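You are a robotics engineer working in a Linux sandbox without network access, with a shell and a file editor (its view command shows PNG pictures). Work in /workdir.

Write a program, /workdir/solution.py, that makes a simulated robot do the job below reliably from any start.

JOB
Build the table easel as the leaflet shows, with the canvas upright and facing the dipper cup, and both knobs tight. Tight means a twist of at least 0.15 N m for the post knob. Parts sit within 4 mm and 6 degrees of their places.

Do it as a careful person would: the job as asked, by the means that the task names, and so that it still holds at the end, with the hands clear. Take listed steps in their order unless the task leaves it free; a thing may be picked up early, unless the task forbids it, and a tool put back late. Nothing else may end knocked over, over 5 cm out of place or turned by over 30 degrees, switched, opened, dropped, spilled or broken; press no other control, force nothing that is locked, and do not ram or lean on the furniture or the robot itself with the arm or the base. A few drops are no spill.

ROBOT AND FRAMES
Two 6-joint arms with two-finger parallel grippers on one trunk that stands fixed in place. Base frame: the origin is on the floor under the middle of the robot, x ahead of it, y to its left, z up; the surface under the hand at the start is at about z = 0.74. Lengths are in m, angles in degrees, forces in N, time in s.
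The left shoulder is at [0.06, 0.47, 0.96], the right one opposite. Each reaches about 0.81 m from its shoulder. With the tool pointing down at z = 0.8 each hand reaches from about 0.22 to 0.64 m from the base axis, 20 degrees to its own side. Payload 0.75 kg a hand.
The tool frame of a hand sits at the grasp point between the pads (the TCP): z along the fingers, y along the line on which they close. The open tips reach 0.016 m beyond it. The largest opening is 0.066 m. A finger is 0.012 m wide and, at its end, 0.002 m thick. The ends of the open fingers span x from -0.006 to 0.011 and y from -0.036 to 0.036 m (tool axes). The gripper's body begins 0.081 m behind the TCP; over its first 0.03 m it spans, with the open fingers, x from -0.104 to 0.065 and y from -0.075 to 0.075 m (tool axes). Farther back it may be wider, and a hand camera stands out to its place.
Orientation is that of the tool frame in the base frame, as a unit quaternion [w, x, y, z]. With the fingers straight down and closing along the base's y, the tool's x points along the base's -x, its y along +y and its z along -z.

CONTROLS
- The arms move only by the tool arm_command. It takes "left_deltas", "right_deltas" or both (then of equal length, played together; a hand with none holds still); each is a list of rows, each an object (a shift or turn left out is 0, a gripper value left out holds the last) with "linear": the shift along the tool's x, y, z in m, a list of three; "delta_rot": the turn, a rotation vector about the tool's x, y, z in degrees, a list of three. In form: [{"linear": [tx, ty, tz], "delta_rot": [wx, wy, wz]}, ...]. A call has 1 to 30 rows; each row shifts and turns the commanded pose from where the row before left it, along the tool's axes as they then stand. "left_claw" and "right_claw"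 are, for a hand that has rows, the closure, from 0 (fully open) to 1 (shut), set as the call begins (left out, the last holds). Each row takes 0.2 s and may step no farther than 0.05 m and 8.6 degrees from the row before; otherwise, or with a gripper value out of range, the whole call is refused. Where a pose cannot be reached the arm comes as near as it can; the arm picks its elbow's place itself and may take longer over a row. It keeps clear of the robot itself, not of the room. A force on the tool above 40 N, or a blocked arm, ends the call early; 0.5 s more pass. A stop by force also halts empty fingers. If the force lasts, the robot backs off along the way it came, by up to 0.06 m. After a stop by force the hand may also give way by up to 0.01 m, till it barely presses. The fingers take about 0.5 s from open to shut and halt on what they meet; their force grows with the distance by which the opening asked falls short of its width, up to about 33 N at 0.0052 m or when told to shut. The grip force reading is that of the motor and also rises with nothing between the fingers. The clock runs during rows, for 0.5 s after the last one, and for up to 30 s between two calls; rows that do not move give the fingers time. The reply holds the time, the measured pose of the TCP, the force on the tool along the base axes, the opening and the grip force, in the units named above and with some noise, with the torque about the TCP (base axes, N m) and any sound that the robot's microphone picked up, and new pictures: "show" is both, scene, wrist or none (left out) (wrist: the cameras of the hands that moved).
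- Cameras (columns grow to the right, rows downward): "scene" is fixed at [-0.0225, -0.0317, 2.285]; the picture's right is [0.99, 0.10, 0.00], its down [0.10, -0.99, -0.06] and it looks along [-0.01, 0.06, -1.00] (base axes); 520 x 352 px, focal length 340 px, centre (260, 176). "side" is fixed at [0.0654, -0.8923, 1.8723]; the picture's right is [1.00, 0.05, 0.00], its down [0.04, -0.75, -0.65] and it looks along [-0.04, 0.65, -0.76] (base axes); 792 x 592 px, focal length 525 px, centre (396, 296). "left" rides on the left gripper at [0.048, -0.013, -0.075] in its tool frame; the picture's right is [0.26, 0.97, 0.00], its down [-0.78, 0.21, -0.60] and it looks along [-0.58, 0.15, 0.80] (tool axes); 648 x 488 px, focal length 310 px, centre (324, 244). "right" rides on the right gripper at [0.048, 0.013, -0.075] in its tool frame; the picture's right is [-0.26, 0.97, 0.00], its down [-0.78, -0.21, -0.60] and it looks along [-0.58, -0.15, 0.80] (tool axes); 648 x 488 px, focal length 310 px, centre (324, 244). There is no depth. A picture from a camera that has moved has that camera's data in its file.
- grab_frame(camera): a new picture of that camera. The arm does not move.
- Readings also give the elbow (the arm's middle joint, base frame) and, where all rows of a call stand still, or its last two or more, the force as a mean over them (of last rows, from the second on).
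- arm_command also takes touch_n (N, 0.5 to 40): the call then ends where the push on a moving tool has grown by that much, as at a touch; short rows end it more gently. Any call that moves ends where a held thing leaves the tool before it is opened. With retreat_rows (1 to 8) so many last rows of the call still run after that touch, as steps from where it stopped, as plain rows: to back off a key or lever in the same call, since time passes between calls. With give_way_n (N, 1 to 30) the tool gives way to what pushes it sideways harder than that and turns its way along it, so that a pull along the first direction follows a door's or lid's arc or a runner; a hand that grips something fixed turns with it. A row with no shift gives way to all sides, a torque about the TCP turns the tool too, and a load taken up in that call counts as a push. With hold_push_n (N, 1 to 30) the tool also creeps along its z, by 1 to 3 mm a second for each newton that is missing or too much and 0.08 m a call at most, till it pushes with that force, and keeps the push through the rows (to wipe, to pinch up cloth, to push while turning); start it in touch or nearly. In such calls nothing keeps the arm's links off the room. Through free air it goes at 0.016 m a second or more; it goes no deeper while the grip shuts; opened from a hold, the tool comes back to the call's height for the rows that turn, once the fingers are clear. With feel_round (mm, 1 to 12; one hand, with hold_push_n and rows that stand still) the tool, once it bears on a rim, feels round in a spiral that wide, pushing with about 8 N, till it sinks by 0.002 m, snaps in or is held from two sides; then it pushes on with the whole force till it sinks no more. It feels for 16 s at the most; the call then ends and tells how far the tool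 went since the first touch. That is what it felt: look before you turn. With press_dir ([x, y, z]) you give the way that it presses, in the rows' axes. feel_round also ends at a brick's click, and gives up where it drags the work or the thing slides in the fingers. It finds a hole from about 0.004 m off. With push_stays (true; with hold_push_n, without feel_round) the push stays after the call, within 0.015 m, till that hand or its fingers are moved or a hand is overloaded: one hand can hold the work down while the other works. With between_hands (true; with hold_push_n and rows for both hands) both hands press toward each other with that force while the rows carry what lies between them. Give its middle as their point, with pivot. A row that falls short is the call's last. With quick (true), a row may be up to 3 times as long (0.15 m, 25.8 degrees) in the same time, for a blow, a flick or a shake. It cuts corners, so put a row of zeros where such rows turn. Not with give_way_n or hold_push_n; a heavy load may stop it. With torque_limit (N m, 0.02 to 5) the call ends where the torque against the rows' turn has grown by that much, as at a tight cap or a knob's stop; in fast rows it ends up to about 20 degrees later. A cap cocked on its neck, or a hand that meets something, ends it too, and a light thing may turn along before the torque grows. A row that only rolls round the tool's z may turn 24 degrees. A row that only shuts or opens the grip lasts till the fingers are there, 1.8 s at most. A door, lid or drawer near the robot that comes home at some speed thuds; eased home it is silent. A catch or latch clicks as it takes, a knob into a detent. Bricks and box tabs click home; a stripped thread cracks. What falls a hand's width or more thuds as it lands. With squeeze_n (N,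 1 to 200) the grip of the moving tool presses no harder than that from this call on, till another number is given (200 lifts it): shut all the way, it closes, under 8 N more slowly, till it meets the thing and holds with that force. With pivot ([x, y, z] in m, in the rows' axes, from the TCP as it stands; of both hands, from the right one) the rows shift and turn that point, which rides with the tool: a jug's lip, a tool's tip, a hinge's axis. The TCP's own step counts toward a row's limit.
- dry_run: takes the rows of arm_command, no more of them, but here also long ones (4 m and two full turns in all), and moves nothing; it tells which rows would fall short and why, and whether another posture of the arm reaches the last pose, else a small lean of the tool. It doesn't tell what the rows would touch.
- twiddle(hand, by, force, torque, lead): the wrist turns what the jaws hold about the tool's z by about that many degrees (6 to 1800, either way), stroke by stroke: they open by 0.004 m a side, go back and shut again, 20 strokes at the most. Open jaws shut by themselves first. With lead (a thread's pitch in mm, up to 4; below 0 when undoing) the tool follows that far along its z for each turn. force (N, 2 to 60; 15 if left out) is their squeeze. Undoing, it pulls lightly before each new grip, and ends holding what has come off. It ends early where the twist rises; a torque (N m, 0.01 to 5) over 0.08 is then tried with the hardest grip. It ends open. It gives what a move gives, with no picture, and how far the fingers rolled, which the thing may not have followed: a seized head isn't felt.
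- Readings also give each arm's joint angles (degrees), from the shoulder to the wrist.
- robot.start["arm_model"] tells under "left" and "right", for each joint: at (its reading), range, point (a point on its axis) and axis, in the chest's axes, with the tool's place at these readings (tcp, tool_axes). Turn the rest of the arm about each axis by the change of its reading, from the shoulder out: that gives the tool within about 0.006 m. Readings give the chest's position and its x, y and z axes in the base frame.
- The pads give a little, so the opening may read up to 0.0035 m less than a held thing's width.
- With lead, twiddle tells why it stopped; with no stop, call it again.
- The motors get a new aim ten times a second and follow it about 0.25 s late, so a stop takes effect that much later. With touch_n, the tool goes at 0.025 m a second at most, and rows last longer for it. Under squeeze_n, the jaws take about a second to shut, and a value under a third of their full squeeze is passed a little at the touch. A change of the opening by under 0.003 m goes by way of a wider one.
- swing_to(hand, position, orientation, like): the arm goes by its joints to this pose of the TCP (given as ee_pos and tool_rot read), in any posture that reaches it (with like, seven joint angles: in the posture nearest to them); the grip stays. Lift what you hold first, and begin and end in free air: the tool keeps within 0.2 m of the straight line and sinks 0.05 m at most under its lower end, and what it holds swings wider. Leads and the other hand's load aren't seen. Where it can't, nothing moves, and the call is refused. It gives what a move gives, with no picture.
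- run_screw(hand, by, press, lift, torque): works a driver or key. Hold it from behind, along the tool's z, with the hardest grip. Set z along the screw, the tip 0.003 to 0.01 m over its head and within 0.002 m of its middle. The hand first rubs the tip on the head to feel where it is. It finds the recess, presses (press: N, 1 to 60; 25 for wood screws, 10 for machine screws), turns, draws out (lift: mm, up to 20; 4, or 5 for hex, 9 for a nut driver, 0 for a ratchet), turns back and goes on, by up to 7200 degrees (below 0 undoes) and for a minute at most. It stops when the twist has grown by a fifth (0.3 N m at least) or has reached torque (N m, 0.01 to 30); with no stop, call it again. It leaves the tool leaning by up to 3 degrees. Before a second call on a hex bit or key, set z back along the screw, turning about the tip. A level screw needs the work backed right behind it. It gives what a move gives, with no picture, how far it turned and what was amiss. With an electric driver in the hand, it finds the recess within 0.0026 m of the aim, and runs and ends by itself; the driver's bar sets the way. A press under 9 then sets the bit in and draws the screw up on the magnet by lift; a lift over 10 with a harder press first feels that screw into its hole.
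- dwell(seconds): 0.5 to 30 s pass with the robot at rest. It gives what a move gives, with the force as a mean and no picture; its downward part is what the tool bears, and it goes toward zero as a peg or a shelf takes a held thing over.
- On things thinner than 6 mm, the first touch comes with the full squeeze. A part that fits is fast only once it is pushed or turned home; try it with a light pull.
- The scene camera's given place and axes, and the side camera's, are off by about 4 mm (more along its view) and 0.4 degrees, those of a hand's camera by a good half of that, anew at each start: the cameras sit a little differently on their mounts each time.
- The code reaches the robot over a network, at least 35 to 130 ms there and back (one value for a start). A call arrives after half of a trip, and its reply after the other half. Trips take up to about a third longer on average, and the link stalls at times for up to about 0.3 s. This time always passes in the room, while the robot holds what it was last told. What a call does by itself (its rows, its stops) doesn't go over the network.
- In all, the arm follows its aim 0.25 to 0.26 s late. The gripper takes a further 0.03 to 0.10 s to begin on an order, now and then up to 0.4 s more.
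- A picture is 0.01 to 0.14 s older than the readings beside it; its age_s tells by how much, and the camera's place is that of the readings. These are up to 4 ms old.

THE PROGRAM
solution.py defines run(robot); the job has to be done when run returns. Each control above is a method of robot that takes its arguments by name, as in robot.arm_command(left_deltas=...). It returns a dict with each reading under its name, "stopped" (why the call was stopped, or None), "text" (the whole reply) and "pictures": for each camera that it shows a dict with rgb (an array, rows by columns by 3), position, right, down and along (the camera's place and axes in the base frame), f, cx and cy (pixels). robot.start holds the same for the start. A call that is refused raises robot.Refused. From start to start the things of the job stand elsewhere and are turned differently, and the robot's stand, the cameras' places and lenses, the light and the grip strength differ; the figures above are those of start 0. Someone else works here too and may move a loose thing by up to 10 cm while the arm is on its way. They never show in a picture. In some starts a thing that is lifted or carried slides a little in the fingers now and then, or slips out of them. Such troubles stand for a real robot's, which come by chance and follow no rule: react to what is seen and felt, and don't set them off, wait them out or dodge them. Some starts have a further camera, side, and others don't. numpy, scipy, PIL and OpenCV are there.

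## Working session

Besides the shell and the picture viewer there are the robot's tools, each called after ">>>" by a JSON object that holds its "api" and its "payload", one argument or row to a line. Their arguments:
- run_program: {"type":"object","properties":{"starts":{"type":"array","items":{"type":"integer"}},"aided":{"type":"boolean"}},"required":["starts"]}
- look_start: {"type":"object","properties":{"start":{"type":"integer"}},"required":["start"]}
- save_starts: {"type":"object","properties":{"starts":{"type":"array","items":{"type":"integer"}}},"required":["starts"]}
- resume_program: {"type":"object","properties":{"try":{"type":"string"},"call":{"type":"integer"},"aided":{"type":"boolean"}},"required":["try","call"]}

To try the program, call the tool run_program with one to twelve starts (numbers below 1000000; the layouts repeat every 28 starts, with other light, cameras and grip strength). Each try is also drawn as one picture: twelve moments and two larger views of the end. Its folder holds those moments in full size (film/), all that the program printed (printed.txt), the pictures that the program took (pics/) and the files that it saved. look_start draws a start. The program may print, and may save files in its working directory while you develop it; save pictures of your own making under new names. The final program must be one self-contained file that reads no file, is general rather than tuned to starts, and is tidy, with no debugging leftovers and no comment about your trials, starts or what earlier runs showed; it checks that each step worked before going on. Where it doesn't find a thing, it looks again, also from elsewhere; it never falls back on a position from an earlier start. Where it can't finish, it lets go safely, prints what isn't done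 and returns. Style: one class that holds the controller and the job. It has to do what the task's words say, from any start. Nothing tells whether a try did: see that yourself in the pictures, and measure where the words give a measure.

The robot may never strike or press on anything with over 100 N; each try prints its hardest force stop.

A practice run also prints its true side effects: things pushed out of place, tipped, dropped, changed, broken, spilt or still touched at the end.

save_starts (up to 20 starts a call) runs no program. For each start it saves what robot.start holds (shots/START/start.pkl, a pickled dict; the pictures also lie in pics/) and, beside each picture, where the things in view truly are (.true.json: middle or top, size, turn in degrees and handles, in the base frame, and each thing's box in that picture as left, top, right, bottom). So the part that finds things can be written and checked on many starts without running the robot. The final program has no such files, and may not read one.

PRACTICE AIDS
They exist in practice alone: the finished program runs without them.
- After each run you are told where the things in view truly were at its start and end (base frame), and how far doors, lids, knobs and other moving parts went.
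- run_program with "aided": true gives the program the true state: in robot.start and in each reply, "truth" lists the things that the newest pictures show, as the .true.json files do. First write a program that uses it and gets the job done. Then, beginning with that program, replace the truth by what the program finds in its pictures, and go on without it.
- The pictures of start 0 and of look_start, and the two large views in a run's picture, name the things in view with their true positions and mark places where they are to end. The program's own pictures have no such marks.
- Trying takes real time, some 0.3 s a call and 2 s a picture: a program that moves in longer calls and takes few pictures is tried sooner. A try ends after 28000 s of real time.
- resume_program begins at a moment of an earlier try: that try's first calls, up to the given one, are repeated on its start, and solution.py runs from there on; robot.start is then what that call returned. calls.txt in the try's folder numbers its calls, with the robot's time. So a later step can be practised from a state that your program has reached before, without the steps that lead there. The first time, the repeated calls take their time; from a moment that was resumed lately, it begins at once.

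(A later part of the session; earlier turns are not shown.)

```bash
cd /workdir && cat src/c_models.py src/d_vision.py
```

```text
# ---------------------------------------------------------------- shapes of the things
# A box is (x0, x1, y0, y1, z0, z1). An edge is (start, end, facing, bulge): it shows only from the
# side that it faces, and with a bulge it is the outline of a cylinder round the line given.

def edge(start, end, facing=(0, 0, 0), bulge=0):
    return [(start, end, facing, bulge)]


def rim(box, z):
    corners = [(box[0], box[2], z), (box[1], box[2], z), (box[1], box[3], z), (box[0], box[3], z)]
    return sum((edge(corners[i - 1], corners[i]) for i in range(4)), [])


def uprights(box):
    return sum((edge((x, y, box[4]), (x, y, box[5])) for x in box[:2] for y in box[2:4]), [])


def wireframe(box):
    return rim(box, box[4]) + rim(box, box[5]) + uprights(box)


def ring(x, y, z, radius, facing=0):
    """A level circle; facing 1 or -1 keeps only its near or its far half."""
    angles = np.linspace(0, 2 * np.pi, 21)
    rays = np.c_[np.cos(angles), np.sin(angles), 0 * angles]
    points = (x, y, z) + radius * 1.004 * rays
    return sum((edge(points[i], points[i + 1], facing * (rays[i] + rays[i + 1]))
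                for i in range(20)), [])


def flanks(radius, z0, z1):
    return sum((edge((0, 0, z0), (0, 0, z1), bulge=side * radius) for side in (-1, 1)), [])


def block(half_x, half_y, z0, z1, x=0, y=0):
    return (x - half_x, x + half_x, y - half_y, y + half_y, z0, z1)


def carve(box, pockets):
    """The boxes that are left of a box with the pockets cut out."""
    pieces = [list(box)]
    for pocket in pockets:
        rest = []
        for piece in pieces:
            if any(pocket[i] >= piece[i + 1] or pocket[i + 1] <= piece[i] for i in (0, 2, 4)):
                rest.append(piece)
                continue
            for i in range(6):
                if (pocket[i] - piece[i]) * (-1) ** i > 0:
                    rest.append(piece[:i ^ 1] + [pocket[i]] + piece[(i ^ 1) + 1:])
                    piece[i] = pocket[i]
        pieces = rest
    return pieces


def shape(edges, bounds, solids=None, spacing=3.0, **traits):
    """A model: points along its edges, boxes that bound it and boxes that block the view."""
    rows = []
    for start, end, facing, bulge in edges:
        line = np.subtract(end, start)
        count = max(1, int(norm(line) / spacing))
        weight = min(1.0, np.sqrt(12 / count))
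        rows += [[*(start + line * (i + 1) / (count + 1)), *unit(line), *facing, bulge, weight]
                 for i in range(count)]
    rows, bounds = np.array(rows), np.array(bounds, float)
    balls = []
    for low, high in zip(bounds[:, 0::2], bounds[:, 1::2]):
        radius = min(high - low) / 2
        cells = [np.linspace(a + radius, b - radius, int(np.ceil((b - a) / radius / 1.6 - 0.3)))
                 for a, b in zip(low, high)]
        balls.append(grid(*cells, radius))
    low, high = bounds[:, 0::2].min(0), bounds[:, 1::2].max(0)
    return Record(points=rows[:, :3], along=rows[:, 3:6], facing=rows[:, 6:9], bulge=rows[:, 9],
                  weight=rows[:, 10], bounds=bounds, balls=np.vstack(balls),
                  solids=bounds if solids is None else np.array(solids, float),
                  middle=(low + high) / 2, size=high - low, **traits)


def carved(body, pockets, **traits):
    edges = wireframe(body)
    for pocket in pockets:
        edges += wireframe(pocket)
    open_ended = [pocket[:4] + (pocket[4] or -1, pocket[5] + 1) for pocket in pockets]
    return shape(edges, [body], carve(body, open_ended), **traits)


POSTS_AT = (-80, 80)
POST_LINE = 22.0
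PLATE, BLOCK_TOP = 20.3, 37.7
WOOD_LENGTH, POST_LENGTH = 186.0, 210.0
RECESS_AT = -44.0


def foot_shape():
    boxes = [block(109.9, 74.9, 5, PLATE)]
    boxes += [block(17.7, 29.6, PLATE, BLOCK_TOP, x, POST_LINE) for x in POSTS_AT]
    edges = sum(map(wireframe, boxes), []) + ring(0, RECESS_AT, PLATE, 20.3)
    for x in POSTS_AT:
        edges += rim(block(7.3, 7.3, 0, 0, x, POST_LINE), BLOCK_TOP)
    return shape(edges, boxes, spacing=4.0, period=360)


def post_shape():
    wood, stud = block(7, 7, 0, WOOD_LENGTH), block(3, 3, WOOD_LENGTH, POST_LENGTH)
    shaft, ends = block(7, 7, 2, WOOD_LENGTH - 2), block(5.2, 5.2, 0, WOOD_LENGTH)
    edges = wireframe(shaft) + rim(ends, 0) + rim(ends, WOOD_LENGTH)
    return shape(edges + flanks(3, WOOD_LENGTH, POST_LENGTH - 2), [wood, stud], [shaft, ends],
                 spacing=2.0, period=90)


def rail_shape():
    body = block(100, 12, 0, 12)
    return shape(wireframe(body) + ring(-80, 0, 12, 4) + ring(80, 0, 12, 4), [body], period=180)


def round_shape(radius, height, bore):
    edges = (ring(0, 0, height, radius) + ring(0, 0, 0, radius, 1) + flanks(radius, 0, height)
             + ring(0, 0, height, bore))
    bounds = [block(radius * a, radius * b, 0, height) for a, b in ((1, .4), (.75, .75), (.4, 1))]
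    return shape(edges, bounds, [block(radius * .7, radius * .7, 0, height)], period=15)


def holes(y, height):
    return [block(7.7, 7.7, 0, height, x, y) for x in POSTS_AT]


SHAPES = {
    "foot": foot_shape(),
    "post": post_shape(),
    "collar": carved(block(13, 13, 0, 26), [block(7.7, 7.7, 0, 26)], spacing=2.0, period=90),
    "ledge": carved(block(100, 24, 0, 16), holes(10, 16) + [
        block(61, 9, 11.5, 16, y=10), block(90, 6, 12, 16, y=-12)], period=360),
    "canvas": carved(block(60, 8, 0, 90), [], period=360),
    "clamp": carved(block(100, 14, 0, 16), holes(0, 16), period=180),
    "rail": rail_shape(),
    "knob": round_shape(13, 16, 3),
    "cup": round_shape(19, 28, 17.5),
    "holder": carved(block(60, 40, 0, 26), [], period=180),
    "rest": carved(block(50, 30, 0, 16), [], period=180),
}


def gaps(balls, things):
    """For each set of balls, the least distance to the table and to the things."""
    least = (balls[..., 2] - balls[..., 3]).min(-1) - TABLE
    for thing in things:
        local = apply(inv(thing.pose), balls[..., :3])
        outside = norm(np.maximum(abs(local - thing.shape.middle) - thing.shape.size / 2, 0))
        near = outside - balls[..., 3] < 40
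        distance = np.full(near.shape, 40.0)
        boxes, points = thing.shape.bounds, local[near][:, None]
        beyond = np.maximum(boxes[:, 0::2] - points, points - boxes[:, 1::2])
        distance[near] = norm(np.maximum(beyond, 0)).min(1) - balls[near][:, 3]
        least = np.minimum(least, distance.min(-1))
    return least


# ---------------------------------------------------------------- seeing

def project(view, points):
    """Pixels of points given in the camera's frame."""
    return points[..., :2] / np.maximum(points[..., 2:], 5) * view.focal + view.centre


def finger_free(view, mount, opening):
    """The pixels that the hand's own fingers leave free."""
    covered = np.zeros(view.image.shape[:2], np.uint8)
    for piece, side in itertools.product(FINGER_OUTLINE, (-1, 1)):
        pixels = project(view, apply(inv(mount), (piece + (0, opening / 2, 0)) * (1, side, 1)))
        cv2.fillConvexPoly(covered, cv2.convexHull(pixels.round().astype(np.int32)), 1)
    return cv2.dilate(covered, np.ones((13, 13), np.uint8)) == 0


def blocked(points, eye, things, balls):
    """Which points are hidden from the eye by the things or by the balls."""
    hidden = np.zeros(len(points), bool)
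    for thing in things:
        frame, boxes = inv(thing.pose), thing.shape.solids
        local = apply(frame, points)[:, None]
        ray = apply(frame, eye[None]) - local + 1e-9
        a, b = (boxes[:, 0::2] + 0.03 - local) / ray, (boxes[:, 1::2] - 0.03 - local) / ray
        enter, leave = np.minimum(a, b).max(2), np.maximum(a, b).min(2)
        hidden |= ((leave > np.maximum(enter, 0)) & (enter < 1)).any(1)
    if len(balls):
        rays, centres = points - eye, balls[:, :3] - eye
        depth = np.clip(unit(rays) @ centres.T, 0, norm(rays)[:, None])
        miss = norm(centres) ** 2 - 2 * depth * (unit(rays) @ centres.T) + depth ** 2
        hidden |= (miss < (balls[:, 3] + 2) ** 2).any(1)
    return hidden


def outline(view, thing, scene):
    """The thing's edge points that the view should show, with their pixels and normals there."""
    model, relative = thing.shape, inv(view.pose) @ thing.pose
    sight = inv(relative)[:3, 3] - model.points
    points = model.points + model.bulge[:, None] * unit(np.cross(model.along, sight))
    seen = apply(relative, points)
    pixels = project(view, seen)
    height, width = view.free.shape
    shown = ((seen[:, 2] > 20) & (pixels > 4).all(1) & (pixels < (width - 5, height - 5)).all(1)
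             & ((model.facing * sight).sum(1) >= 0))
    shown[shown] = view.free[tuple(pixels[shown].round().astype(int).T[::-1])]
    screens = [thing] + [other for other in scene if other is not thing]
    shown[shown] = ~blocked(apply(thing.pose, points[shown]), view.pose[:3, 3], screens, view.balls)
    ahead = project(view, apply(relative, points + model.along)) - pixels
    shown &= norm(ahead) > 0.1
    return Record(points=points[shown], along=model.along[shown], pixels=pixels[shown],
                  weight=(model.weight * np.minimum(norm(ahead), 1))[shown],
                  normals=unit(ahead[shown, ::-1] * (-1, 1)))


def seek_edges(view, pixels, normals, reach):
    """Offsets along the normals to the best edge within reach, and the edges' contrast."""
    steps = np.arange(-reach - 1, reach + 1.01, 0.5)
    colours = 0
    for aside in (-1.5, 0, 1.5):
        spots = (pixels + aside * normals[:, ::-1] * (1, -1))[:, None]
        spots = (spots + steps[:, None] * normals[:, None]).astype(np.float32)
        colours = colours + cv2.remap(view.image, spots, None, cv2.INTER_LINEAR,
                                      borderMode=cv2.BORDER_REPLICATE)
    slope = norm(colours[:, 2:] - colours[:, :-2]) / 1.73 / (colours.mean((1, 2))[:, None] + 75)
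    before, here, after, steps = slope[:, :-2], slope[:, 1:-1], slope[:, 2:], steps[2:-2]
    merit = ((here >= before) & (here > after)) * np.minimum(here, 0.15 + 0.1 * here)
    best = np.arange(len(pixels)), (merit * np.exp(-0.8 * (steps / reach) ** 2)).argmax(1)
    curve = np.minimum(before[best] - 2 * here[best] + after[best], -1e-6)
    return steps[best[1]] + 0.25 * np.clip((before[best] - after[best]) / curve, -1, 1), merit[best]


def edge_maps(image):
    """Edge strength from 0 to 1, for each of twelve directions of the edge's normal."""
    light = np.log(image + 25)
    gx, gy = (cv2.Sobel(light, cv2.CV_32F, *order) / 8 for order in ((1, 0), (0, 1)))
    xx, xy, yy = (gx * gx).sum(2), (gx * gy).sum(2), (gy * gy).sum(2)
    strength = np.clip(np.sqrt(xx + yy) / 0.1, 0, 1)
    direction = np.arctan2(2 * xy, xx - yy)
    return [strength * np.clip(4 * np.cos(direction - k * np.pi / 6) - 2.6, 0, 1)
            for k in range(12)]


def spread(image, pixels):
    return cv2.GaussianBlur(cv2.dilate(image, np.ones((pixels, pixels), np.uint8)), (0, 0), 1.0)


def direction_bin(along):
    return np.round(np.arctan2(along[..., 0], -along[..., 1]) * 12 / np.pi).astype(int) % 12


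def hunt(views, thing, poses, scene):
    """Moves the thing to whichever of these nearby poses lies best on the pictures' edges."""
    merit = np.zeros(len(poses))
    for view in views:
        seen = outline(view, thing, scene)
        if view.maps is None:
            view.maps = np.array([spread(m * view.free, 3) for m in edge_maps(view.image)])
        some = slice(None, None, len(seen.points) // 120 + 1)
        relative = (inv(view.pose) @ poses).astype(np.float32)
        pixels = project(view, apply(relative, seen.points[some]))
        ahead = project(view, apply(relative, (seen.points + seen.along)[some])) - pixels
        at = np.clip(pixels.round().astype(int), 0, np.array(view.free.shape[::-1]) - 1)
        merit += view.maps[direction_bin(ahead), at[..., 1], at[..., 0]] @ seen.weight[some]
    thing.pose = poses[merit.argmax()]


def fit(views, loose, scene, reaches=(6, 4, 3, 2, 2), view_play=(0.4, 0.1)):
    """Lays the things' edges on the pictures. `loose` pairs each thing with its play, that is how
    far it may be off along and about its own axes. Sets each thing's `support`, the share of its
    edges that were found, and `doubt`, the covariance of its pose."""
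    items = [thing for thing, _ in loose] + list(views)
    play = np.concatenate([play for _, play in loose] + [np.repeat(view_play, 3)] * len(views))
    starts = inv(np.array([item.pose for item in items]))
    for reach in reaches:
        marks = []
        for i, j in itertools.product(range(len(loose)), range(len(loose), len(items))):
            seen = outline(items[j], items[i], scene)
            if len(seen.points):
                offsets, contrast = seek_edges(items[j], seen.pixels, seen.normals, reach)
                seen.pixels += offsets[:, None] * seen.normals
                seen.clear = np.clip(contrast / 0.07, 0, 1) ** 2
                marks.append((i, j, seen))
        for _ in range(3):
            normal = np.diag(1 / play ** 2)
            pull = -untwist(starts @ np.array([item.pose for item in items])).ravel() / play ** 2
            for i, j, seen in marks:
                view, relative = items[j], inv(items[j].pose) @ items[i].pose
                points = apply(relative, seen.points)
                seen.error = ((seen.pixels - project(view, points)) * seen.normals).sum(1)
                slant = (seen.normals * points[:, :2]).sum(1) / points[:, 2]
                push = np.c_[seen.normals, -slant] * view.focal / points[:, 2:]
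                local = push @ relative[:3, :3]
                rates = np.c_[local, np.radians(np.cross(seen.points, local)),
                              -push, -np.radians(np.cross(points, push))]
                weight = seen.weight * seen.clear / (1 + (seen.error / (0.25 * reach)) ** 2)
                at = np.r_[6 * i:6 * i + 6, 6 * j:6 * j + 6]
                normal[np.ix_(at, at)] += rates.T @ (rates * weight[:, None])
                pull[at] += rates.T @ (weight * seen.error)
            for item, step in zip(items, np.linalg.solve(normal, pull).reshape(-1, 6)):
                item.pose = item.pose @ twist(step)
    doubt = inv(normal)
    for i, (thing, _) in enumerate(loose):
        own = [seen for k, _, seen in marks if k == i]
        thing.shown = sum(seen.weight.sum() for seen in own)
        found = sum(seen.weight @ (seen.clear * (abs(seen.error) < 1)) for seen in own)
        thing.support = found / (thing.shown + 2)
        thing.doubt = doubt[6 * i:6 * i + 6, 6 * i:6 * i + 6]
```

```bash
cd /workdir && cat src/e_control.py src/f_handle.py src/z_main.py
```

```text
# ---------------------------------------------------------------- controller and job

SITE = on_table(340, 0, -90)
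ON_TABLE = np.array([8, 8, 0.3, 0.2, 0.2, 8])
IN_HAND = np.array([2, 2, 2, 2, 2, 2.0])
STANDING = np.array([0.4, 0.4, 0.5, 1.2, 1.2, 1.5])
UNKNOWN = np.array([30, 30, 30, 8, 8, 8.0])
# Expected size of each arm's errors: joint zeros, camera mount, place of the shoulder.
TUNE_SPREAD = np.array([1.5, 1.5, 1.5, 3, 3, 2, 1.5, 1.5, 1.5, .2, .2, .2, 4, 4, 4, .7, .7, .7])


def new_thing(kind, pose):
    return Record(kind=kind, shape=SHAPES[kind], pose=pose, seat=None, support=0.0)


LIFT = 45.0


def make_grips(points, yaws, tilts, best_tilt, width):
    """Tool poses in a thing's frame. A tilt above 0 lowers the side with the hand's camera."""
    index, yaw, tilt = grid(range(len(points)), yaws, tilts).T
    place = shift(*np.array(points, float)[index.astype(int)].T)
    return Record(tool=place @ turn(Z, yaw) @ turn(Y, 180 - tilt) @ inv(shift(*PAD)),
                  cost=0.4 * abs(tilt - best_tilt) + 2 * index,
                  opening=min(width + 16, FULL_OPENING))


def some_grips(grips, chosen):
    return Record(tool=grips.tool[chosen], cost=grips.cost[chosen], opening=grips.opening)


def tuned_base(hand, tune):
    return shift(*SHOULDER[hand]) @ twist(tune[12:]) @ inv(shift(*SHOULDER[hand]))


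def tuned_tool(hand, tune, joints):
    return tuned_base(hand, tune) @ tool_pose(hand, joints + tune[:6])


def tuned_mount(hand, tune):
    return CAMERA[hand] @ twist(tune[6:12])


class EaselBuilder:
    def __init__(self, robot):
        self.robot = robot
        self.arms = {hand: Record(hand=hand, tune=np.zeros(18), bias=0, load=None) for hand in HANDS}
        self.things = []
        self.foot = None
        self.sightings = []
        self.random = np.random.default_rng(0)
        self.read(robot.start)
        for arm in self.arms.values():
            arm.aim = arm.joints

    # ------------------------------------------------------------ state of the arms

    def read(self, reply):
        for hand, arm in self.arms.items():
            w, x, y, z = reply[hand + "_tool_rot"]
            tool = shift(*np.multiply(reply[hand + "_ee_pos"], 1000))
            tool[:3, :3] = Rotation.from_quat([x, y, z, w]).as_matrix()
            rounded = np.delete(reply[hand + "_joint angles"], 2)
            exact = joint_angles(hand, tool, np.copysign(1, rounded[4]))
            arm.joints = exact if abs(exact - rounded).max() < 1.5 else rounded
            arm.opening = reply[hand + "_gripper_width"] * 1000
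            if arm.load:
                arm.load.pose = self.tool(arm) @ arm.hold
        return reply

    def other(self, arm):
        return self.arms[HANDS[arm.hand == "left"]]

    def tool(self, arm, joints=None):
        return tuned_tool(arm.hand, arm.tune, arm.joints if joints is None else joints)

    def solve(self, arm, tool, bend=None):
        bend = np.sign(arm.joints[4]) if bend is None else bend
        tool = inv(tuned_base(arm.hand, arm.tune)) @ tool
        return joint_angles(arm.hand, tool, bend) - arm.tune[:6]

    def body(self, arm, joints=None, opening=None):
        """Balls that fill the hand and the arm."""
        joints = arm.joints if joints is None else joints
        base = tuned_base(arm.hand, arm.tune)
        upper, fore, tool = (base @ link for link in links(arm.hand, joints + arm.tune[:6]))
        return np.concatenate([
            moved_balls(tool, hand_balls(arm.hand, arm.opening if opening is None else opening)),
            moved_balls(fore, grid(range(0, 300, 40), 0, 0, 40)),
            moved_balls(upper, grid(0, 0, range(100, 301, 50), 45))], -2)

    def clearance(self, arm, joints, opening=None, ignore=(), partner=None):
        """The least gap round the arm and its load, for each row of joint angles."""
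        balls = self.body(arm, joints, opening)
        if arm.load and arm.load not in ignore:
            load = moved_balls(self.tool(arm, joints) @ arm.hold, arm.load.shape.balls)
            balls = np.concatenate([balls, load], -2)
        things = [t for t in self.things if t is not arm.load and all(t is not i for i in ignore)]
        partner = self.body(self.other(arm)) if partner is None else partner
        apart = norm(balls[..., ::2, None, :3] - partner[::2, :3]) - balls[..., ::2, 3:]
        return np.minimum(gaps(balls, things), (apart - partner[::2, 3]).min((-1, -2)) - 20)

    # ------------------------------------------------------------ moving

    def way_is_free(self, arm, stops, margin):
        for a, b in zip(stops, stops[1:]):
            if slack(b) < 0 or self.clearance(arm, np.linspace(a, b, 7)).min() < margin:
                return False
        for a, b in zip(stops, stops[1:]):
            count = int(abs(b - a) @ (.7, .7, .6, .3, .3, .15)) + 2
            if self.clearance(arm, np.linspace(a, b, count)).min() < margin:
                return False
        return True

    def route(self, arm, goal):
        """Joint angles to pass through on a free way to the goal."""
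        ends = np.array([arm.joints, goal])
        margin = min(15, 0.8 * self.clearance(arm, ends).min())
        if self.way_is_free(arm, ends, margin):
            return [goal]
        for attempt in range(400):
            noise = self.random.normal(0, 1, (2, 6)) * (1, .6, 1, 1, 1, 1) - (0, 1.5, 0, 0, 0, 0)
            stops = np.clip(ends + noise * (3 + attempt / 15), LOWEST, HIGHEST)
            if self.way_is_free(arm, [arm.joints, *stops, goal], margin):
                return [*stops, goal]
        raise RuntimeError(f"the {arm.hand} arm found no free way")

    def swing(self, arm, goal, stops=None):
        """Takes the arm through free air to the given joint angles."""
        arm.bias = 0
        for stop in stops or self.route(arm, goal):
            legs = int(abs((stop - arm.joints) / (35, 25, 35, 70, 60, 100)).max()) + 1
            for joints in np.linspace(arm.joints, stop, legs + 1)[1:]:
                if abs(joints[4]) < 12:
                    continue
                arm.aim = joints - lag(arm.hand, joints, np.tanh((joints - arm.joints) / 0.3))
                tool = tool_pose(arm.hand, arm.aim)
                x, y, z, w = Rotation.from_matrix(tool[:3, :3]).as_quat().tolist()
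                self.read(self.robot.swing_to(
                    hand=arm.hand, position=(tool[:3, 3] / 1000).tolist(),
                    orientation=[w, x, y, z], like=np.insert(arm.aim, 2, 0).tolist()))

    def steer(self, arm, aims, **options):
        """Sends the arm's aim through the given joint angles, one row for each."""
        tools = tool_pose(arm.hand, np.vstack([arm.aim, aims]))
        rows = [{"linear": (step[:3] / 1000).tolist(), "delta_rot": step[3:].tolist()}
                for step in untwist(inv(tools[:-1]) @ tools[1:])]
        for first in range(0, len(rows), 30):
            part = {arm.hand + "_deltas": rows[first:first + 30]}
            reply = self.read(self.robot.arm_command(**part, **options))
            arm.aim = aims[first:first + 30][-1]
            if reply["stopped"]:
                arm.aim = arm.joints
                break
        return reply

    def glide(self, arm, goal, pace=10.0, **options):
        """Moves the tool in a straight line, by `pace` millimetres a row."""
        start = self.tool(arm)
        motion = untwist(inv(start) @ goal)
        count = int(max(norm(motion[:3]) / pace, norm(motion[3:]) / (0.4 * pace))) + 1
        path = self.solve(arm, start @ twist(np.linspace(0, 1, count + 1)[:, None] * motion))
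        if np.isnan(path).any():
            raise RuntimeError(f"the {arm.hand} arm cannot reach that far")
        ways = np.tanh(np.diff(path, axis=0) * count / 0.15)
        aims = np.array([q - lag(arm.hand, q, way) for q, way in zip(path[1:], ways)])
        return self.steer(arm, aims - arm.bias, **options)

    def settle(self, arm, goal, point=(0, 0, 0), tolerance=0.6):
        """Brings a point of the tool exactly to its place for the goal. Each try backs off a little
        and comes down again, so that friction acts alike, and allows for what the last one missed."""
        target = self.solve(arm, goal)
        above = self.solve(arm, shift(0, 0, 5) @ goal) - target
        way = np.where(above < 0, 1, -1)
        for gain in (1, .7, .6, .5, .5, .5, .5):
            back = target + above - 0.15 * way - lag(arm.hand, target, -way) - arm.bias
            aim = target - lag(arm.hand, target, way) - arm.bias
            self.steer(arm, np.array([back, back, aim + above / 2 - 0.1 * way, aim]))
            miss = (self.tool(arm) - goal)[:3] @ (*point, 1)
            if norm(miss * (1, 1, 0.5)) < tolerance:
                break
            arm.bias = np.clip(arm.bias + gain * (arm.joints - target), -1, 1)

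    def set_jaws(self, arm, opening, squeeze=200):
        claw = {arm.hand + "_claw": float(np.clip(1 - opening / FULL_OPENING, 0, 1))}
        self.steer(arm, np.array([arm.aim] * 5), squeeze_n=squeeze, **claw)

    # ------------------------------------------------------------ looking

    def look(self, *arms):
        """New views from the cameras of these arms."""
        rows = {arm.hand + "_deltas": [{}] for arm in arms}
        reply = self.read(self.robot.arm_command(**rows, show="wrist"))
        return [self.make_view(arm, reply["pictures"][arm.hand]) for arm in arms]

    def make_view(self, arm, picture):
        mount = tuned_mount(arm.hand, arm.tune)
        view = Record(hand=arm.hand, joints=arm.joints, pose=self.tool(arm) @ mount, maps=None,
                      focal=picture["f"], centre=np.array([picture["cx"], picture["cy"]]) - 0.5,
                      image=cv2.GaussianBlur(picture["rgb"].astype(np.float32), (0, 0), 0.7),
                      balls=self.body(self.other(arm)))
        view.free = finger_free(view, mount, arm.opening)
        return view

    def viewpoints(self, arm, target, distances, slopes):
        """Joint angles that show the target in the half of the picture that the fingers leave
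        free, with the place of the camera for each."""
        bearing, slope, roll, distance = grid(range(0, 360, 15), slopes, range(0, 360, 15),
                                              distances).T
        cameras = (shift(*target) @ turn(Z, bearing) @ turn(Y, 90 + slope) @ turn(Z, roll)
                   @ shift(0, 0, -distance) @ turn(X, -15))
        tools = cameras @ inv(tuned_mount(arm.hand, arm.tune))
        joints = np.vstack([self.solve(arm, tools, bend) for bend in (1, -1)])
        usable = (slack(joints) > 6) & (joints[:, 2] > 35)
        return joints[usable], np.vstack([cameras[:, :3, 3]] * 2)[usable]

    def go_and_see(self, arm, points, distances, slopes, wish=None, partner=None):
        """Brings the camera to a near place with a free line of sight to the points."""
        joints, eyes = self.viewpoints(arm, points.mean(0), distances, slopes)
        cost = abs(joints - arm.joints) @ (.3, .3, .3, .15, .15, .1)
        if wish is not None:
            cost += 100 * norm(unit(eyes - points.mean(0)) - unit(np.array(wish, float)))
        partner = self.body(self.other(arm)) if partner is None else partner
        best = np.inf, None
        for i in np.argsort(cost)[:500]:
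            if cost[i] < best[0]:
                price = cost[i] + 150 * blocked(points, eyes[i], self.things, partner).mean()
                if price < best[0] and self.clearance(arm, joints[i], partner=partner) > 25:
                    best = price, joints[i]
        if best[1] is not None:
            self.swing(arm, best[1])
        return best[1] is not None

    def note_foot(self, views):
        """Keeps where each view shows the foot, as a measure of the arms' errors."""
        group = self.sightings[-1].group + 1 if self.sightings else 0
        for view in views:
            foot = new_thing("foot", self.foot.pose)
            others = [thing for thing in self.things if thing is not self.foot]
            fit([view], [(foot, UNKNOWN)], others, (5, 3, 2, 2), view_play=(0.25, 0.07))
            if foot.support > 0.5 and foot.shown > 50:
                self.sightings.append(Record(
                    hand=view.hand, joints=view.joints, group=group, foot=self.foot.pose,
                    seen=inv(view.pose) @ foot.pose, trust=np.linalg.cholesky(inv(foot.doubt)).T))

    def calibrate(self):
        """Finds the errors of both arms from all sightings of the foot."""
        groups, member = np.unique([s.group for s in self.sightings], return_inverse=True)
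        feet = np.array([s.foot for s in self.sightings])
        unseen = inv(np.array([s.seen for s in self.sightings]))
        joints, trust, hands = (np.array([getattr(s, key) for s in self.sightings])
                                for key in ("joints", "trust", "hand"))

        def misfit(values):
            x, y, yaw = values[36:].reshape(-1, 3)[member].T
            cameras = np.empty_like(feet)
            for hand, tune in zip(HANDS, values[:36].reshape(2, 18)):
                own = hands == hand
                cameras[own] = tuned_tool(hand, tune, joints[own]) @ tuned_mount(hand, tune)
            errors = untwist(unseen @ inv(cameras) @ feet @ shift(x, y, 0) @ turn(Z, yaw))
            errors = (trust @ errors[..., None])[..., 0]
            errors /= (1 + norm(errors)[:, None] ** 2 / 16) ** 0.3
            return np.r_[errors.ravel(), values[:36] / np.tile(TUNE_SPREAD, 2), values[36:] / 50]

        start = np.r_[np.ravel([arm.tune for arm in self.arms.values()]), np.zeros(3 * len(groups))]
        result = least_squares(misfit, start, method="lm", ftol=1e-4)
        for arm, tune in zip(self.arms.values(), result.x[:36].reshape(2, 18)):
            arm.tune = tune
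        x, y, yaw = result.x[-3:]
        self.foot.pose = feet[-1] @ shift(x, y, 0) @ turn(Z, yaw)
        return norm(result.fun[:6 * len(feet)].reshape(-1, 6))

    # ------------------------------------------------------------ choosing grips

    def rate(self, arm, thing, pose, rise, grips):
        """The cost of each grip for taking or leaving the thing at this pose, by a vertical stroke
        of `rise`, and the better way to bend the wrist. Infinite where it cannot be done."""
        heights = np.linspace(0, rise, int(rise / 30) + 2)
        stroke = (shift(0, 0, heights) @ pose)[:, None] @ grips.tool
        away = np.array([self.way_out(tool, rise) for tool in stroke[0]])
        halfway = (stroke[0] + away) / 2
        tools = np.concatenate([stroke, [halfway, away]])
        costs = np.full((2, len(grips.tool)), np.inf)
        for cost, bend in zip(costs, (1, -1)):
            joints = self.solve(arm, tools, bend)
            room = slack(joints).min(0)
            usable = (room > 2) & (np.ptp(joints, axis=0).max(-1) < 90)
            if usable.any():
                joints = joints[:, usable]
                gap = self.clearance(arm, joints, grips.opening, ignore=[thing])
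                palm = moved_balls(tools[0, usable], hand_balls(arm.hand, 0)[2 * len(FINGER_BALLS):])
                own = gaps(palm, [Record(shape=thing.shape, pose=pose)])
                tight = np.minimum(gap.min(0), np.minimum(own - 3, gap[-1] - 10))
                cost[usable] = (np.where(tight > 1.5, 0, np.inf) + 3 * np.maximum(8 - tight, 0)
                                + np.maximum(14 - room[usable], 0)
                                + 0.4 * np.maximum(55 - joints[..., 2].min(0), 0))
        return costs.min(0), np.where(costs.argmin(0), -1, 1)

    @staticmethod
    def way_out(tool, rise):
        """Where the empty hand comes from and goes back to: along its fingers if it leans far."""
        return tool @ shift(0, 0, -60) if tool[2, 2] > -0.75 else shift(0, 0, rise) @ tool

    def plan_move(self, thing, start, goals, rise, grips, hands=HANDS):
        """The best way to take the thing from `start` to one of the goals with one grip."""
        best = None
        for arm in (self.arms[hand] for hand in hands):
            taking, first_bend = self.rate(arm, thing, start, LIFT, grips)
            able = np.flatnonzero(np.isfinite(taking))
            for goal in goals if len(able) else ():
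                leaving, last_bend = self.rate(arm, thing, goal, rise, some_grips(grips, able))
                cost = taking[able] + leaving + grips.cost[able]
                k = cost.argmin()
                if cost[k] < (best.cost if best else np.inf):
                    best = Record(arm=arm, goal=goal, rise=rise, cost=cost[k],
                                  grip=grips.tool[able[k]], opening=grips.opening,
                                  bends=(first_bend[able[k]], last_bend[k]))
        return best


def run(robot):
    EaselBuilder(robot).run()
```

```bash
cd /workdir && cat tools/devlib.py exp/common.py exp/e1.py exp/e3.py exp/e4.py tools/off.py tools/dims.py mk.py mkx.sh py tools/lay.py; ls runs
```

```text
# ================= DEV =================
import pickle, io, time, os, base64, traceback
np.set_printoptions(suppress=True, linewidth=200, precision=2)
KIND={'easel foot':'foot','easel post':'post','square collar':'collar','grooved ledge':'ledge','landscape canvas':'canvas','clamp bar':'clamp','head rail':'rail','dipper cup':'cup','post knob':'knob','canvas rest':'rest','post holder':'holder'}
class Proxy:
    def __init__(s,robot,n=0): s.r=robot; s.start=robot.start; s.Refused=robot.Refused; s.n=n; s.log=[]; s.truth=robot.start.get('truth'); s.t=robot.start['time']; s.ctl=None; s.last=robot.start
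    def __getattr__(s,name):
        def call(**k):
            d=getattr(s.r,name)(**k); s.n+=1; s.last=d
            if d.get('truth'): s.truth=d['truth']
            s.t=d.get('time',s.t)
            if d.get('stopped'): print('   STOPPED',s.n,name,d['stopped'])
            s.log.append((s.n,name,k,{a:b for a,b in d.items() if a not in('pictures','truth')}))
            return d
        return call
class Pk(pickle.Pickler):
    def persistent_id(s,o):
        for k,v in SHAPES.items():
            if o is v: return k
class Un(pickle.Unpickler):
    def persistent_load(s,k): return SHAPES[k]
def dumps(o):
    f=io.BytesIO(); Pk(f).dump(o); return f.getvalue()
def loads(b): return Un(io.BytesIO(b)).load()
def tpose(t): return shift(*(np.array(t['centre'])*1000-[0,0,t['size'][2]*500]))@turn(Z,t['yaw'])
def draw(view,things,scene,z=1):
    im=cv2.resize(np.clip(view.image[...,::-1],0,255).astype(np.uint8),None,fx=z,fy=z,interpolation=cv2.INTER_CUBIC)
    for t in things:
        for p in (outline(view,t,scene).pixels+.5)*z-.5: cv2.circle(im,(int(p[0]*16),int(p[1]*16)),10+3*z,(0,0,255),-1,cv2.LINE_AA,4)
    return im
class Base(EaselBuilder):
    def __init__(s,robot,state=None):
        s.moves=[]; s.meta=[]
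        if state:
            n,d=loads(state); s.__dict__.update(d); s.robot=Proxy(robot,n)
            if 'left_ee_pos' in robot.start: s.read(robot.start)
        else: EaselBuilder.__init__(s,Proxy(robot))
    def p(s,*a): print('[%d %.0fs]'%(s.robot.n,s.robot.t),*a)
    def state(s): return {k:v for k,v in s.__dict__.items() if k not in('robot','moves','meta','looked')}
    def ck(s,tag=''):
        open('ck_%d.pkl'%s.robot.n,'wb').write(dumps((s.robot.n,s.state()))); s.p('CK',tag)
    def steer(s,arm,aims,**o):
        q0=arm.joints; a0=arm.aim; r=EaselBuilder.steer(s,arm,aims,**o); s.moves.append((s.robot.n,'steer',arm.hand,q0,a0,np.array(aims),arm.joints,arm.load and arm.load.kind)); return r
    def swing(s,arm,goal,stops=None):
        q0=arm.joints; a0=arm.aim; r=EaselBuilder.swing(s,arm,goal,stops); s.moves.append((s.robot.n,'swing',arm.hand,q0,a0,arm.aim[None],arm.joints,arm.load and arm.load.kind)); return r
    def make_view(s,arm,picture):
        v=EaselBuilder.make_view(s,arm,picture); v.n=s.robot.n
        s.meta.append(dumps(dict(n=v.n,hand=v.hand,joints=v.joints,pose=v.pose,balls=v.balls,opening=arm.opening,tune=arm.tune,things=[(t.kind,t.pose) for t in s.things],truth=s.robot.last.get('truth'))))
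        return v
    def show(s,views,things,tag='',z=1):
        cv2.imwrite('dbg_%03d%s.jpg'%(views[0].n,tag),np.hstack([draw(v,things,s.things,z) for v in views]))
    def tr(s,*kinds):
        for t in s.robot.truth or []:
            if KIND.get(t['name']) in kinds: print('    truth',t['name'],t['centre'],t['yaw'],t['tilt'],t['foot_top_z'],{k:v for k,v in t.items() if k not in('name','centre','size','yaw','tilt','box','foot_top_z')} or '')
    def get(s,kind): return [t for t in s.things if t.kind==kind]
    def finish(s):
        pickle.dump((s.moves,s.meta,s.robot.log),open('trace.pkl','wb'))
def run(robot):
    c=Dev(robot,base64.b64decode(STATE) if STATE else None); t=time.time()
    try: c.main()
    except Exception: traceback.print_exc(file=__import__('sys').stdout)
    finally: c.ck('end'); c.finish(); print('real %.0f s cpu %.0f'%(time.time()-t,time.process_time()))
GR={'foot':make_grips([(x,y,32) for y in (22,10,34) for x in POSTS_AT],(90,270),range(-40,41,10),0,36),
    'post':make_grips([(0,0,48),(0,0,60)],(0,90,180,270),range(45,86,5),55,14),
    'collar':make_grips([(0,0,15)],(0,90,180,270),range(48,60,2),50,26),
    'ledge':make_grips([(0,0,13.5),(5,0,13.5),(-5,0,13.5)],(0,180),range(0,30,2),18,48),
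    'canvas':make_grips([(0,0,78)],(0,180),range(-30,41,5),15,16),
    'clamp':make_grips([(0,0,13.5)],(0,180),range(-30,41,5),15,28),
    'rail':make_grips([(0,0,13.5)],(0,180),range(-30,41,5),15,24),
    'knob':make_grips([(-3,0,14)],range(0,360,15),(0,),0,26),
    'cup':make_grips([(0,0,22)],range(0,360,15),range(-40,41,10),0,38)}
class Com(Base):
    def err(s,arm,goal,pt=(0,0,0)):
        T=s.tool(arm); return np.r_[(apply(T,np.array([pt]))-apply(goal,np.array([pt])))[0],untwist(T@inv(goal))[3:]]
    def take(s,m,t,play=ON_TABLE):
        arm=m.arm; s.set_jaws(arm,m.opening)
        s.swing(arm,s.solve(arm,s.way_out(t.pose@m.grip,LIFT),m.bends[0]))
        v=s.look(arm); T0=t.pose; fit(v,[(t,play)],s.things,(10,7,4,3,2)); s.p('refit',untwist(inv(T0)@t.pose),t.support,t.shown); s.show(v,[t])
        s.glide(arm,t.pose@m.grip,6); s.settle(arm,t.pose@m.grip,tolerance=1)
        s.set_jaws(arm,0); s.p('grip',arm.opening,s.robot.last[arm.hand+'_grasp_force'],s.err(arm,t.pose@m.grip))
        arm.load=t; arm.hold=inv(s.tool(arm))@t.pose
    def leave(s,m,rise):
        arm=m.arm; s.set_jaws(arm,m.opening); arm.load=None; s.glide(arm,s.way_out(s.tool(arm),rise),8)

    def F(s,arm): return s.robot.last[arm.hand+'_ft_force']
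    def seated(s,kind): return [t for t in s.get(kind) if t.seat is not None]
    def aim_for(s,t,seat,h):
        pose=s.foot.pose@shift(0,0,h)@seat
        if t.kind in('post','canvas','cup'): return pose
        posts=[p for p in s.seated('post') if abs(seat[0,3])<1 or p.seat[0,3]==seat[0,3]]
        z=min(seat[2,3]+h,205 if t.kind!='knob' else 225)
        off=np.array([(inv(s.foot.pose)@p.pose@[0,0,z-p.seat[2,3],1])[:2]-p.seat[:2,3] for p in posts])
        yaw=sum(o[1]*p.seat[0,3] for o,p in zip(off,posts))/12800*57.3 if len(posts)==2 else 0
        return s.foot.pose@shift(*off.mean(0),h)@seat@turn(Z,yaw)
    def measure(s,arm,tag=''):
        t=arm.load; v=s.look(arm,s.other(arm)); L=[(s.foot,np.array([3,3,.5,.2,.2,1.5])),(t,IN_HAND)]+[(p,STANDING) for p in s.seated('post')]
        T=[x.pose for x,_ in L]; fit(v,L,s.things,(9,6,4,3,2,2)); arm.hold=inv(s.tool(arm))@t.pose
        for (x,_),T0 in zip(L,T): s.p('   ',x.kind,untwist(inv(T0)@x.pose),'sup %.2f %.0f'%(x.support,x.shown),'sd',np.sqrt(np.diag(x.doubt)))
        s.show(v,[x for x,_ in L],tag); return v
    def put(s,m,t,seat,entry,steps,wish,dist=(150,180,220)):
        arm=m.arm; o=s.other(arm); s.swing(o,PARKED)
        s.swing(arm,s.solve(arm,s.aim_for(t,seat,entry+25)@inv(arm.hold),m.bends[1]))
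        stroke=s.solve(arm,np.array([s.aim_for(t,seat,h) for h in(0,entry/2,entry+25)])@inv(arm.hold))
        pts=np.vstack([apply(s.aim_for(t,seat,entry+h),t.shape.balls[t.shape.balls[:,2]<30][[0,-1],:3]*(1,1,0)+(0,0,1)) for h in(2,10)])
        th=s.things; s.things=[x for x in th if x.kind in('canvas','holder','foot') and x is not t or x.kind=='post' and x.seat is None and x is not t]+[]
        s.things=th; s.go_and_see(o,pts,dist,(20,30,40,50),wish,s.body(arm,stroke).reshape(-1,4))
        s.measure(arm); s.glide(arm,s.aim_for(t,seat,entry+6)@inv(arm.hold),6); s.measure(arm)
        g=s.aim_for(t,seat,entry+3)@inv(arm.hold); n=s.robot.n; s.settle(arm,g,arm.hold[:3,3]); s.p('settled',s.robot.n-n,s.err(arm,g,arm.hold[:3,3]),s.F(arm)); s.ck('entry')
        for h in steps:
            g=s.aim_for(t,seat,h)@inv(arm.hold); s.glide(arm,g,3); s.p('h',h,s.err(arm,g,arm.hold[:3,3]),s.F(arm),s.robot.last.get('sound',''))
class Dev(Base):
    def main(s):
        print(os.getcwd(),os.path.exists('/workdir/NOTES.md'))
        for t in s.robot.truth:
            if t['name'] in KIND: s.things.append(new_thing(KIND[t['name']],tpose(t)))
        print([t.kind for t in s.things])
        s.foot=s.get('foot')[0]; views=[]
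        for arm in s.arms.values(): s.swing(arm,PARKED); s.p(arm.joints-PARKED,s.tool(arm)[:3,3])
        for arm in s.arms.values():
            J,E=s.viewpoints(arm,s.foot.pose[:3,3],(340,380),(50,60,70,80,89))
            ok=s.body(arm,J)[...,2].min(1)>975; J=J[ok]; print(len(J))
            pick=[J[np.argmin(abs(J-arm.joints).sum(1))]]
            for k in range(7): pick.append(J[norm((J[:,None]-np.array(pick))*(1,1,1,.6,.8,.4)).min(1).argmax()])
            while pick:
                q=pick.pop(int(np.argmin([abs(q-arm.joints).sum() for q in pick]))); t0=s.robot.t
                s.swing(arm,q); v=s.look(arm)[0]; views.append(v)
                f=new_thing('foot',s.foot.pose); rel=inv(v.pose)@f.pose
                for sp,mv in((span(8,2),span(8,.5)),(span(1.5,.5),span(1,.25))):
                    g=grid(mv,mv,sp); rel=inv(v.pose)@f.pose; ax=unit(rel[:3,3])
                    hunt([v],f,v.pose@twist(np.c_[0*g,g[:,:2],0*g[:,0]])@twist(np.c_[0*g,g[:,2:]*ax])@rel,[])
                fit([v],[(f,UNKNOWN)],[],(8,6,4,3,2,2),view_play=(.25,.07))
                s.p(q,arm.joints-q,'%.1fs'%(s.robot.t-t0),'sup %.2f shown %.0f'%(f.support,f.shown),untwist(inv(s.foot.pose)@f.pose)); s.show([v],[f])
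                if f.support>.5: s.sightings.append(Record(hand=v.hand,joints=v.joints,group=0,foot=s.foot.pose,seen=inv(v.pose)@f.pose,trust=np.linalg.cholesky(inv(f.doubt)).T))
            s.swing(arm,PARKED)
        print(s.calibrate())
        for arm in s.arms.values(): print(arm.tune)
        print(untwist(s.foot.pose)); s.tr('foot')
class Dev(Com):
    def main(s):
        s.robot.n=100; arm=s.arms['left']; p=arm.load; arm.aim=arm.joints
        seat=s.foot.pose@shift(80,22,18); best=None
        for a in(0,90,180,270):
            for b in(1,-1):
                q=s.solve(arm,shift(0,0,45)@seat@turn(Z,a)@inv(arm.hold),b)
                if slack(q)>5: print(a,b,q); best=best or (q,a) if a!=0 or 1 else best
                if slack(q)>5 and abs(q[5])<135 and abs(q[3])<135: best=(q,a)
        s.goal=seat@turn(Z,best[1]); s.swing(arm,best[0])
        o=s.other(arm); s.go_and_see(o,apply(s.goal,np.array([[0,0,20.],[0,0,45]])),(130,160),(20,30,40),(-1,-.3,.5))
        v=s.look(arm,o); s.show(v,[p,s.foot]); s.ck('hover')
        pt=arm.hold[:3,3]; rng=np.random.default_rng(1)
        def e(g): return s.err(arm,g,pt)[:3]
        for mode in('A','B','C'):
          print(mode)
          for k in range(5):
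            g=shift(*rng.normal(0,2,2),30)@s.goal@inv(arm.hold); s.glide(arm,shift(0,0,15)@g,8); out=[]; bias=np.zeros(6)
            if mode=='A':
                tq=s.solve(arm,g); way=np.where(s.solve(arm,shift(0,0,-5)@g)>tq,1,-1); up=s.solve(arm,shift(0,0,5)@g)-tq
                for i in range(4):
                    aim=tq-lag(arm.hand,tq,way)-bias; back=tq+up-way*.15-lag(arm.hand,tq,-way)-bias
                    s.steer(arm,np.array([back,back,aim+up/2-way*.1,aim])); bias+=(arm.joints-tq)*(1 if i==0 else .6); out.append(e(g))
            else:
                for h in (8,5,3,1,0,0) if mode=='B' else (0,0,0,0,0,0):
                    gg=shift(0,0,h)@g; tq=s.solve(arm,gg); way=np.tanh((tq-arm.joints)/.06)
                    aim=tq-lag(arm.hand,tq,way)-bias; s.steer(arm,np.linspace(arm.aim,aim,3)[1:]); bias+=.6*(arm.joints-tq); out.append(e(gg))
            print(' '.join('(%4.1f %4.1f|%4.1f)'%tuple(x) for x in out))
class Dev(Com):
    def main(s):
        for a in s.arms.values(): a.bias=0; a.tune[14]+=2.
        arm=s.arms['left']; p=arm.load; s.foot.pose=on_table(347.65,5.27,-89.47)
        s.sightings=[]; seat=shift(80,22,18)@turn(Z,270)
        m=Record(arm=arm,bends=(1,int(np.sign(arm.joints[4]))),opening=30)
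        s.put(m,p,seat,20,(14,8,2,-2,-6,-10),(-1,-.3,.6)); s.measure(arm); s.tr('post','foot'); s.glide(arm,s.tool(arm),3); s.leave(m,LIFT); p.seat=seat
        v=s.look(arm,s.other(arm)); s.show(v,[p,s.foot]); s.tr('post','foot'); print(s.robot.last['text'][-300:])
        print([d['text'][d['text'].find('sound'):][:80] for _,_,_,d in s.robot.log if 'sound' in d['text'] or 'click' in d['text']])
import sys,glob; sys.path.insert(0,'/workdir/tools')
from easel import *
class NoRobot:
    start={'time':0}; Refused=Exception
def load(run,n,cls=Base): return cls(NoRobot(),open(glob.glob('/workdir/runs/%s*/ck_%s.pkl'%(run,n))[0],'rb').read())
def views(run,c=None):
    d=glob.glob('/workdir/runs/%s*'%run)[0]; out=[]
    F={h:sorted((f for f in glob.glob(d+'/pics/*_%s.png'%h)),key=lambda f:int(f.split('/')[-1].split('_')[0])) for h in HANDS}
    for b in pickle.load(open(d+'/trace.pkl','rb'))[1]:
        m=loads(b); v=Record(**m); out.append(v)
    for v in out[::-1]: v.file=F[v.hand].pop()
    return out
def ready(v,tune=None):
    tune=v.tune if tune is None else tune
    v.rgb=cv2.imread(v.file)[...,::-1]; v.image=cv2.GaussianBlur(v.rgb.astype(np.float32),(0,0),.7); v.focal=309.7; v.centre=np.array([323.5,243.5]); v.maps=None
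    mount=tuned_mount(v.hand,tune); v.pose=tuned_tool(v.hand,tune,v.joints)@mount; v.free=finger_free(v,mount,v.opening); return v
import sys; sys.path.insert(0,'/workdir/tools')
from off import *
from scipy.spatial import cKDTree
def fitdims(build,p,groups,play=UNKNOWN,vp=(.3,.08)):
    """groups: list of (views, thing, scene)"""
    keys=list(p); p=dict(p)
    for reach in(5,4,3,2,2,2):
        sh=build(**p); dP=[(build(**{**p,k:p[k]+1e-5}),build(**{**p,k:p[k]-1e-5})) for k in keys]
        dP=[((a.points-sh.points)/1e-5,(a.bulge-sh.bulge)/1e-5) if len(a.points)==len(sh.points) else ((sh.points-b.points)/1e-5,(sh.bulge-b.bulge)/1e-5) for a,b in dP]
        H=np.eye(len(keys))/9; g=np.zeros(len(keys)); sup=[]
        for V,t,scene in groups:
            t.shape=sh; fit(V,[(t,play)],scene,(reach,2),vp); sup.append(t.support)
            n=len(keys); N=n+6+6*len(V); A=np.diag(np.r_[np.zeros(n),1/play**2,np.tile(np.repeat(1/np.array(vp)**2,3),len(V))]); b=np.zeros(N)
            for j,v in enumerate(V):
                o=outline(v,t,scene)
                if len(o.points)<3: continue
                rel=inv(v.pose)@t.pose; side=unit(np.cross(sh.along,inv(rel)[:3,3]-sh.points)); idx=cKDTree(sh.points+sh.bulge[:,None]*side).query(o.points)[1]
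                e,c=seek_edges(v,o.pixels,o.normals,reach); P=apply(rel,o.points); push=np.c_[o.normals,-(o.normals*P[:,:2]).sum(1)/P[:,2]]*v.focal/P[:,2:]; loc=push@rel[:3,:3]
                J=np.zeros((len(e),N)); J[:,:n]=np.array([(loc*(d+db[:,None]*side)[idx]).sum(1) for d,db in dP]).T; J[:,n:n+6]=np.c_[loc,np.radians(np.cross(o.points,loc))]; J[:,n+6+6*j:n+12+6*j]=np.c_[-push,-np.radians(np.cross(P,push))]
                w=o.weight*np.clip(c/.07,0,1)**2/(1+(e/(.3*reach))**2); A+=J.T@(J*w[:,None]); b+=J.T@(w*e)
            K=A[:n,n:]@inv(A[n:,n:]); H+=A[:n,:n]-K@A[n:,:n]; g+=b[:n]-K@b[n:]
        for k,x in zip(keys,np.linalg.solve(H,g)): p[k]+=x*1.2
    print({k:'%.2f(%.2f)'%(p[k],s) for k,s in zip(keys,np.sqrt(np.diag(inv(H))))},np.round(sup,2)); return p
def foot(pl,top,bx,by,yl,h,ry,rr,lx=110,ly=75):
    boxes=[block(lx,ly,0,pl)]+[block(bx,by,pl,top,x,yl) for x in POSTS_AT]
    e=sum(map(wireframe,boxes),[])+ring(0,ry,pl,rr)
    for x in POSTS_AT: e+=rim(block(h,h,0,0,x,yl),top)
    return shape(e,boxes,spacing=3.1,period=360)
#!/usr/bin/env python3
"""mk.py [exp.py [run call]] -> solution.py ; without args: the final file"""
import sys,glob,base64,os
os.chdir('/workdir')
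parts=sorted(glob.glob('src/*.py')); src=''.join(open(f).read() for f in parts)
open('tools/easel.py','w').write(src+open('tools/devlib.py').read())
if len(sys.argv)>1:
    st=''
    if len(sys.argv)>3: st=base64.b64encode(open(glob.glob('runs/%s*/ck_%s.pkl'%(sys.argv[2],sys.argv[3]))[0],'rb').read()).decode()
    src+=open('tools/devlib.py').read()+open(sys.argv[1]).read()+'\nSTATE=%r\n'%st
compile(src,'solution.py','exec'); open('solution.py','w').write(src)
#!/bin/bash
cd /workdir; f=$1; shift; cat exp/common.py exp/$f.py > /tmp/exp.py; ./mk.py /tmp/exp.py "$@"
#!/bin/bash
cd /workdir; rm -f view/a.png; PYTHONPATH=$PYTHONPATH:/workdir/tools exec python3 "$@"
import json,glob,pickle,sys
import numpy as np
def truth(s):
    T={}
    out=[]
    for f in glob.glob(f'/workdir/shots/{s}/pics/*.true.json'):
        for t in json.load(open(f))['things']:
            k=(t['name'],tuple(t['centre']))
            if k not in T: T[k]=t
    return list(T.values())
if __name__=='__main__':
  for s in range(28):
    try: d=pickle.load(open(f'/workdir/shots/{s}/start.pkl','rb'))
    except: continue
    print('==',s,list(d['pictures']),d['left_ee_pos'],d['right_ee_pos'],d['chest position'], d['arm_model']['left']['point'][1])
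    if s<6:
      for t in sorted(truth(s),key=lambda t:t['name']): print('   ',t['name'],t['centre'],t['size'],t['yaw'],t['tilt'], {k:v for k,v in t.items() if k not in('name','centre','size','yaw','tilt','box')})
003_start0
004_start11
005_start9
006_start2
007_start2
008_start2
009_start2
010_start2
011_start2
012_start2
013_start2
014_start2
015_start2
016_start2
017_start2
018_start2
019_start2
020_start2
```

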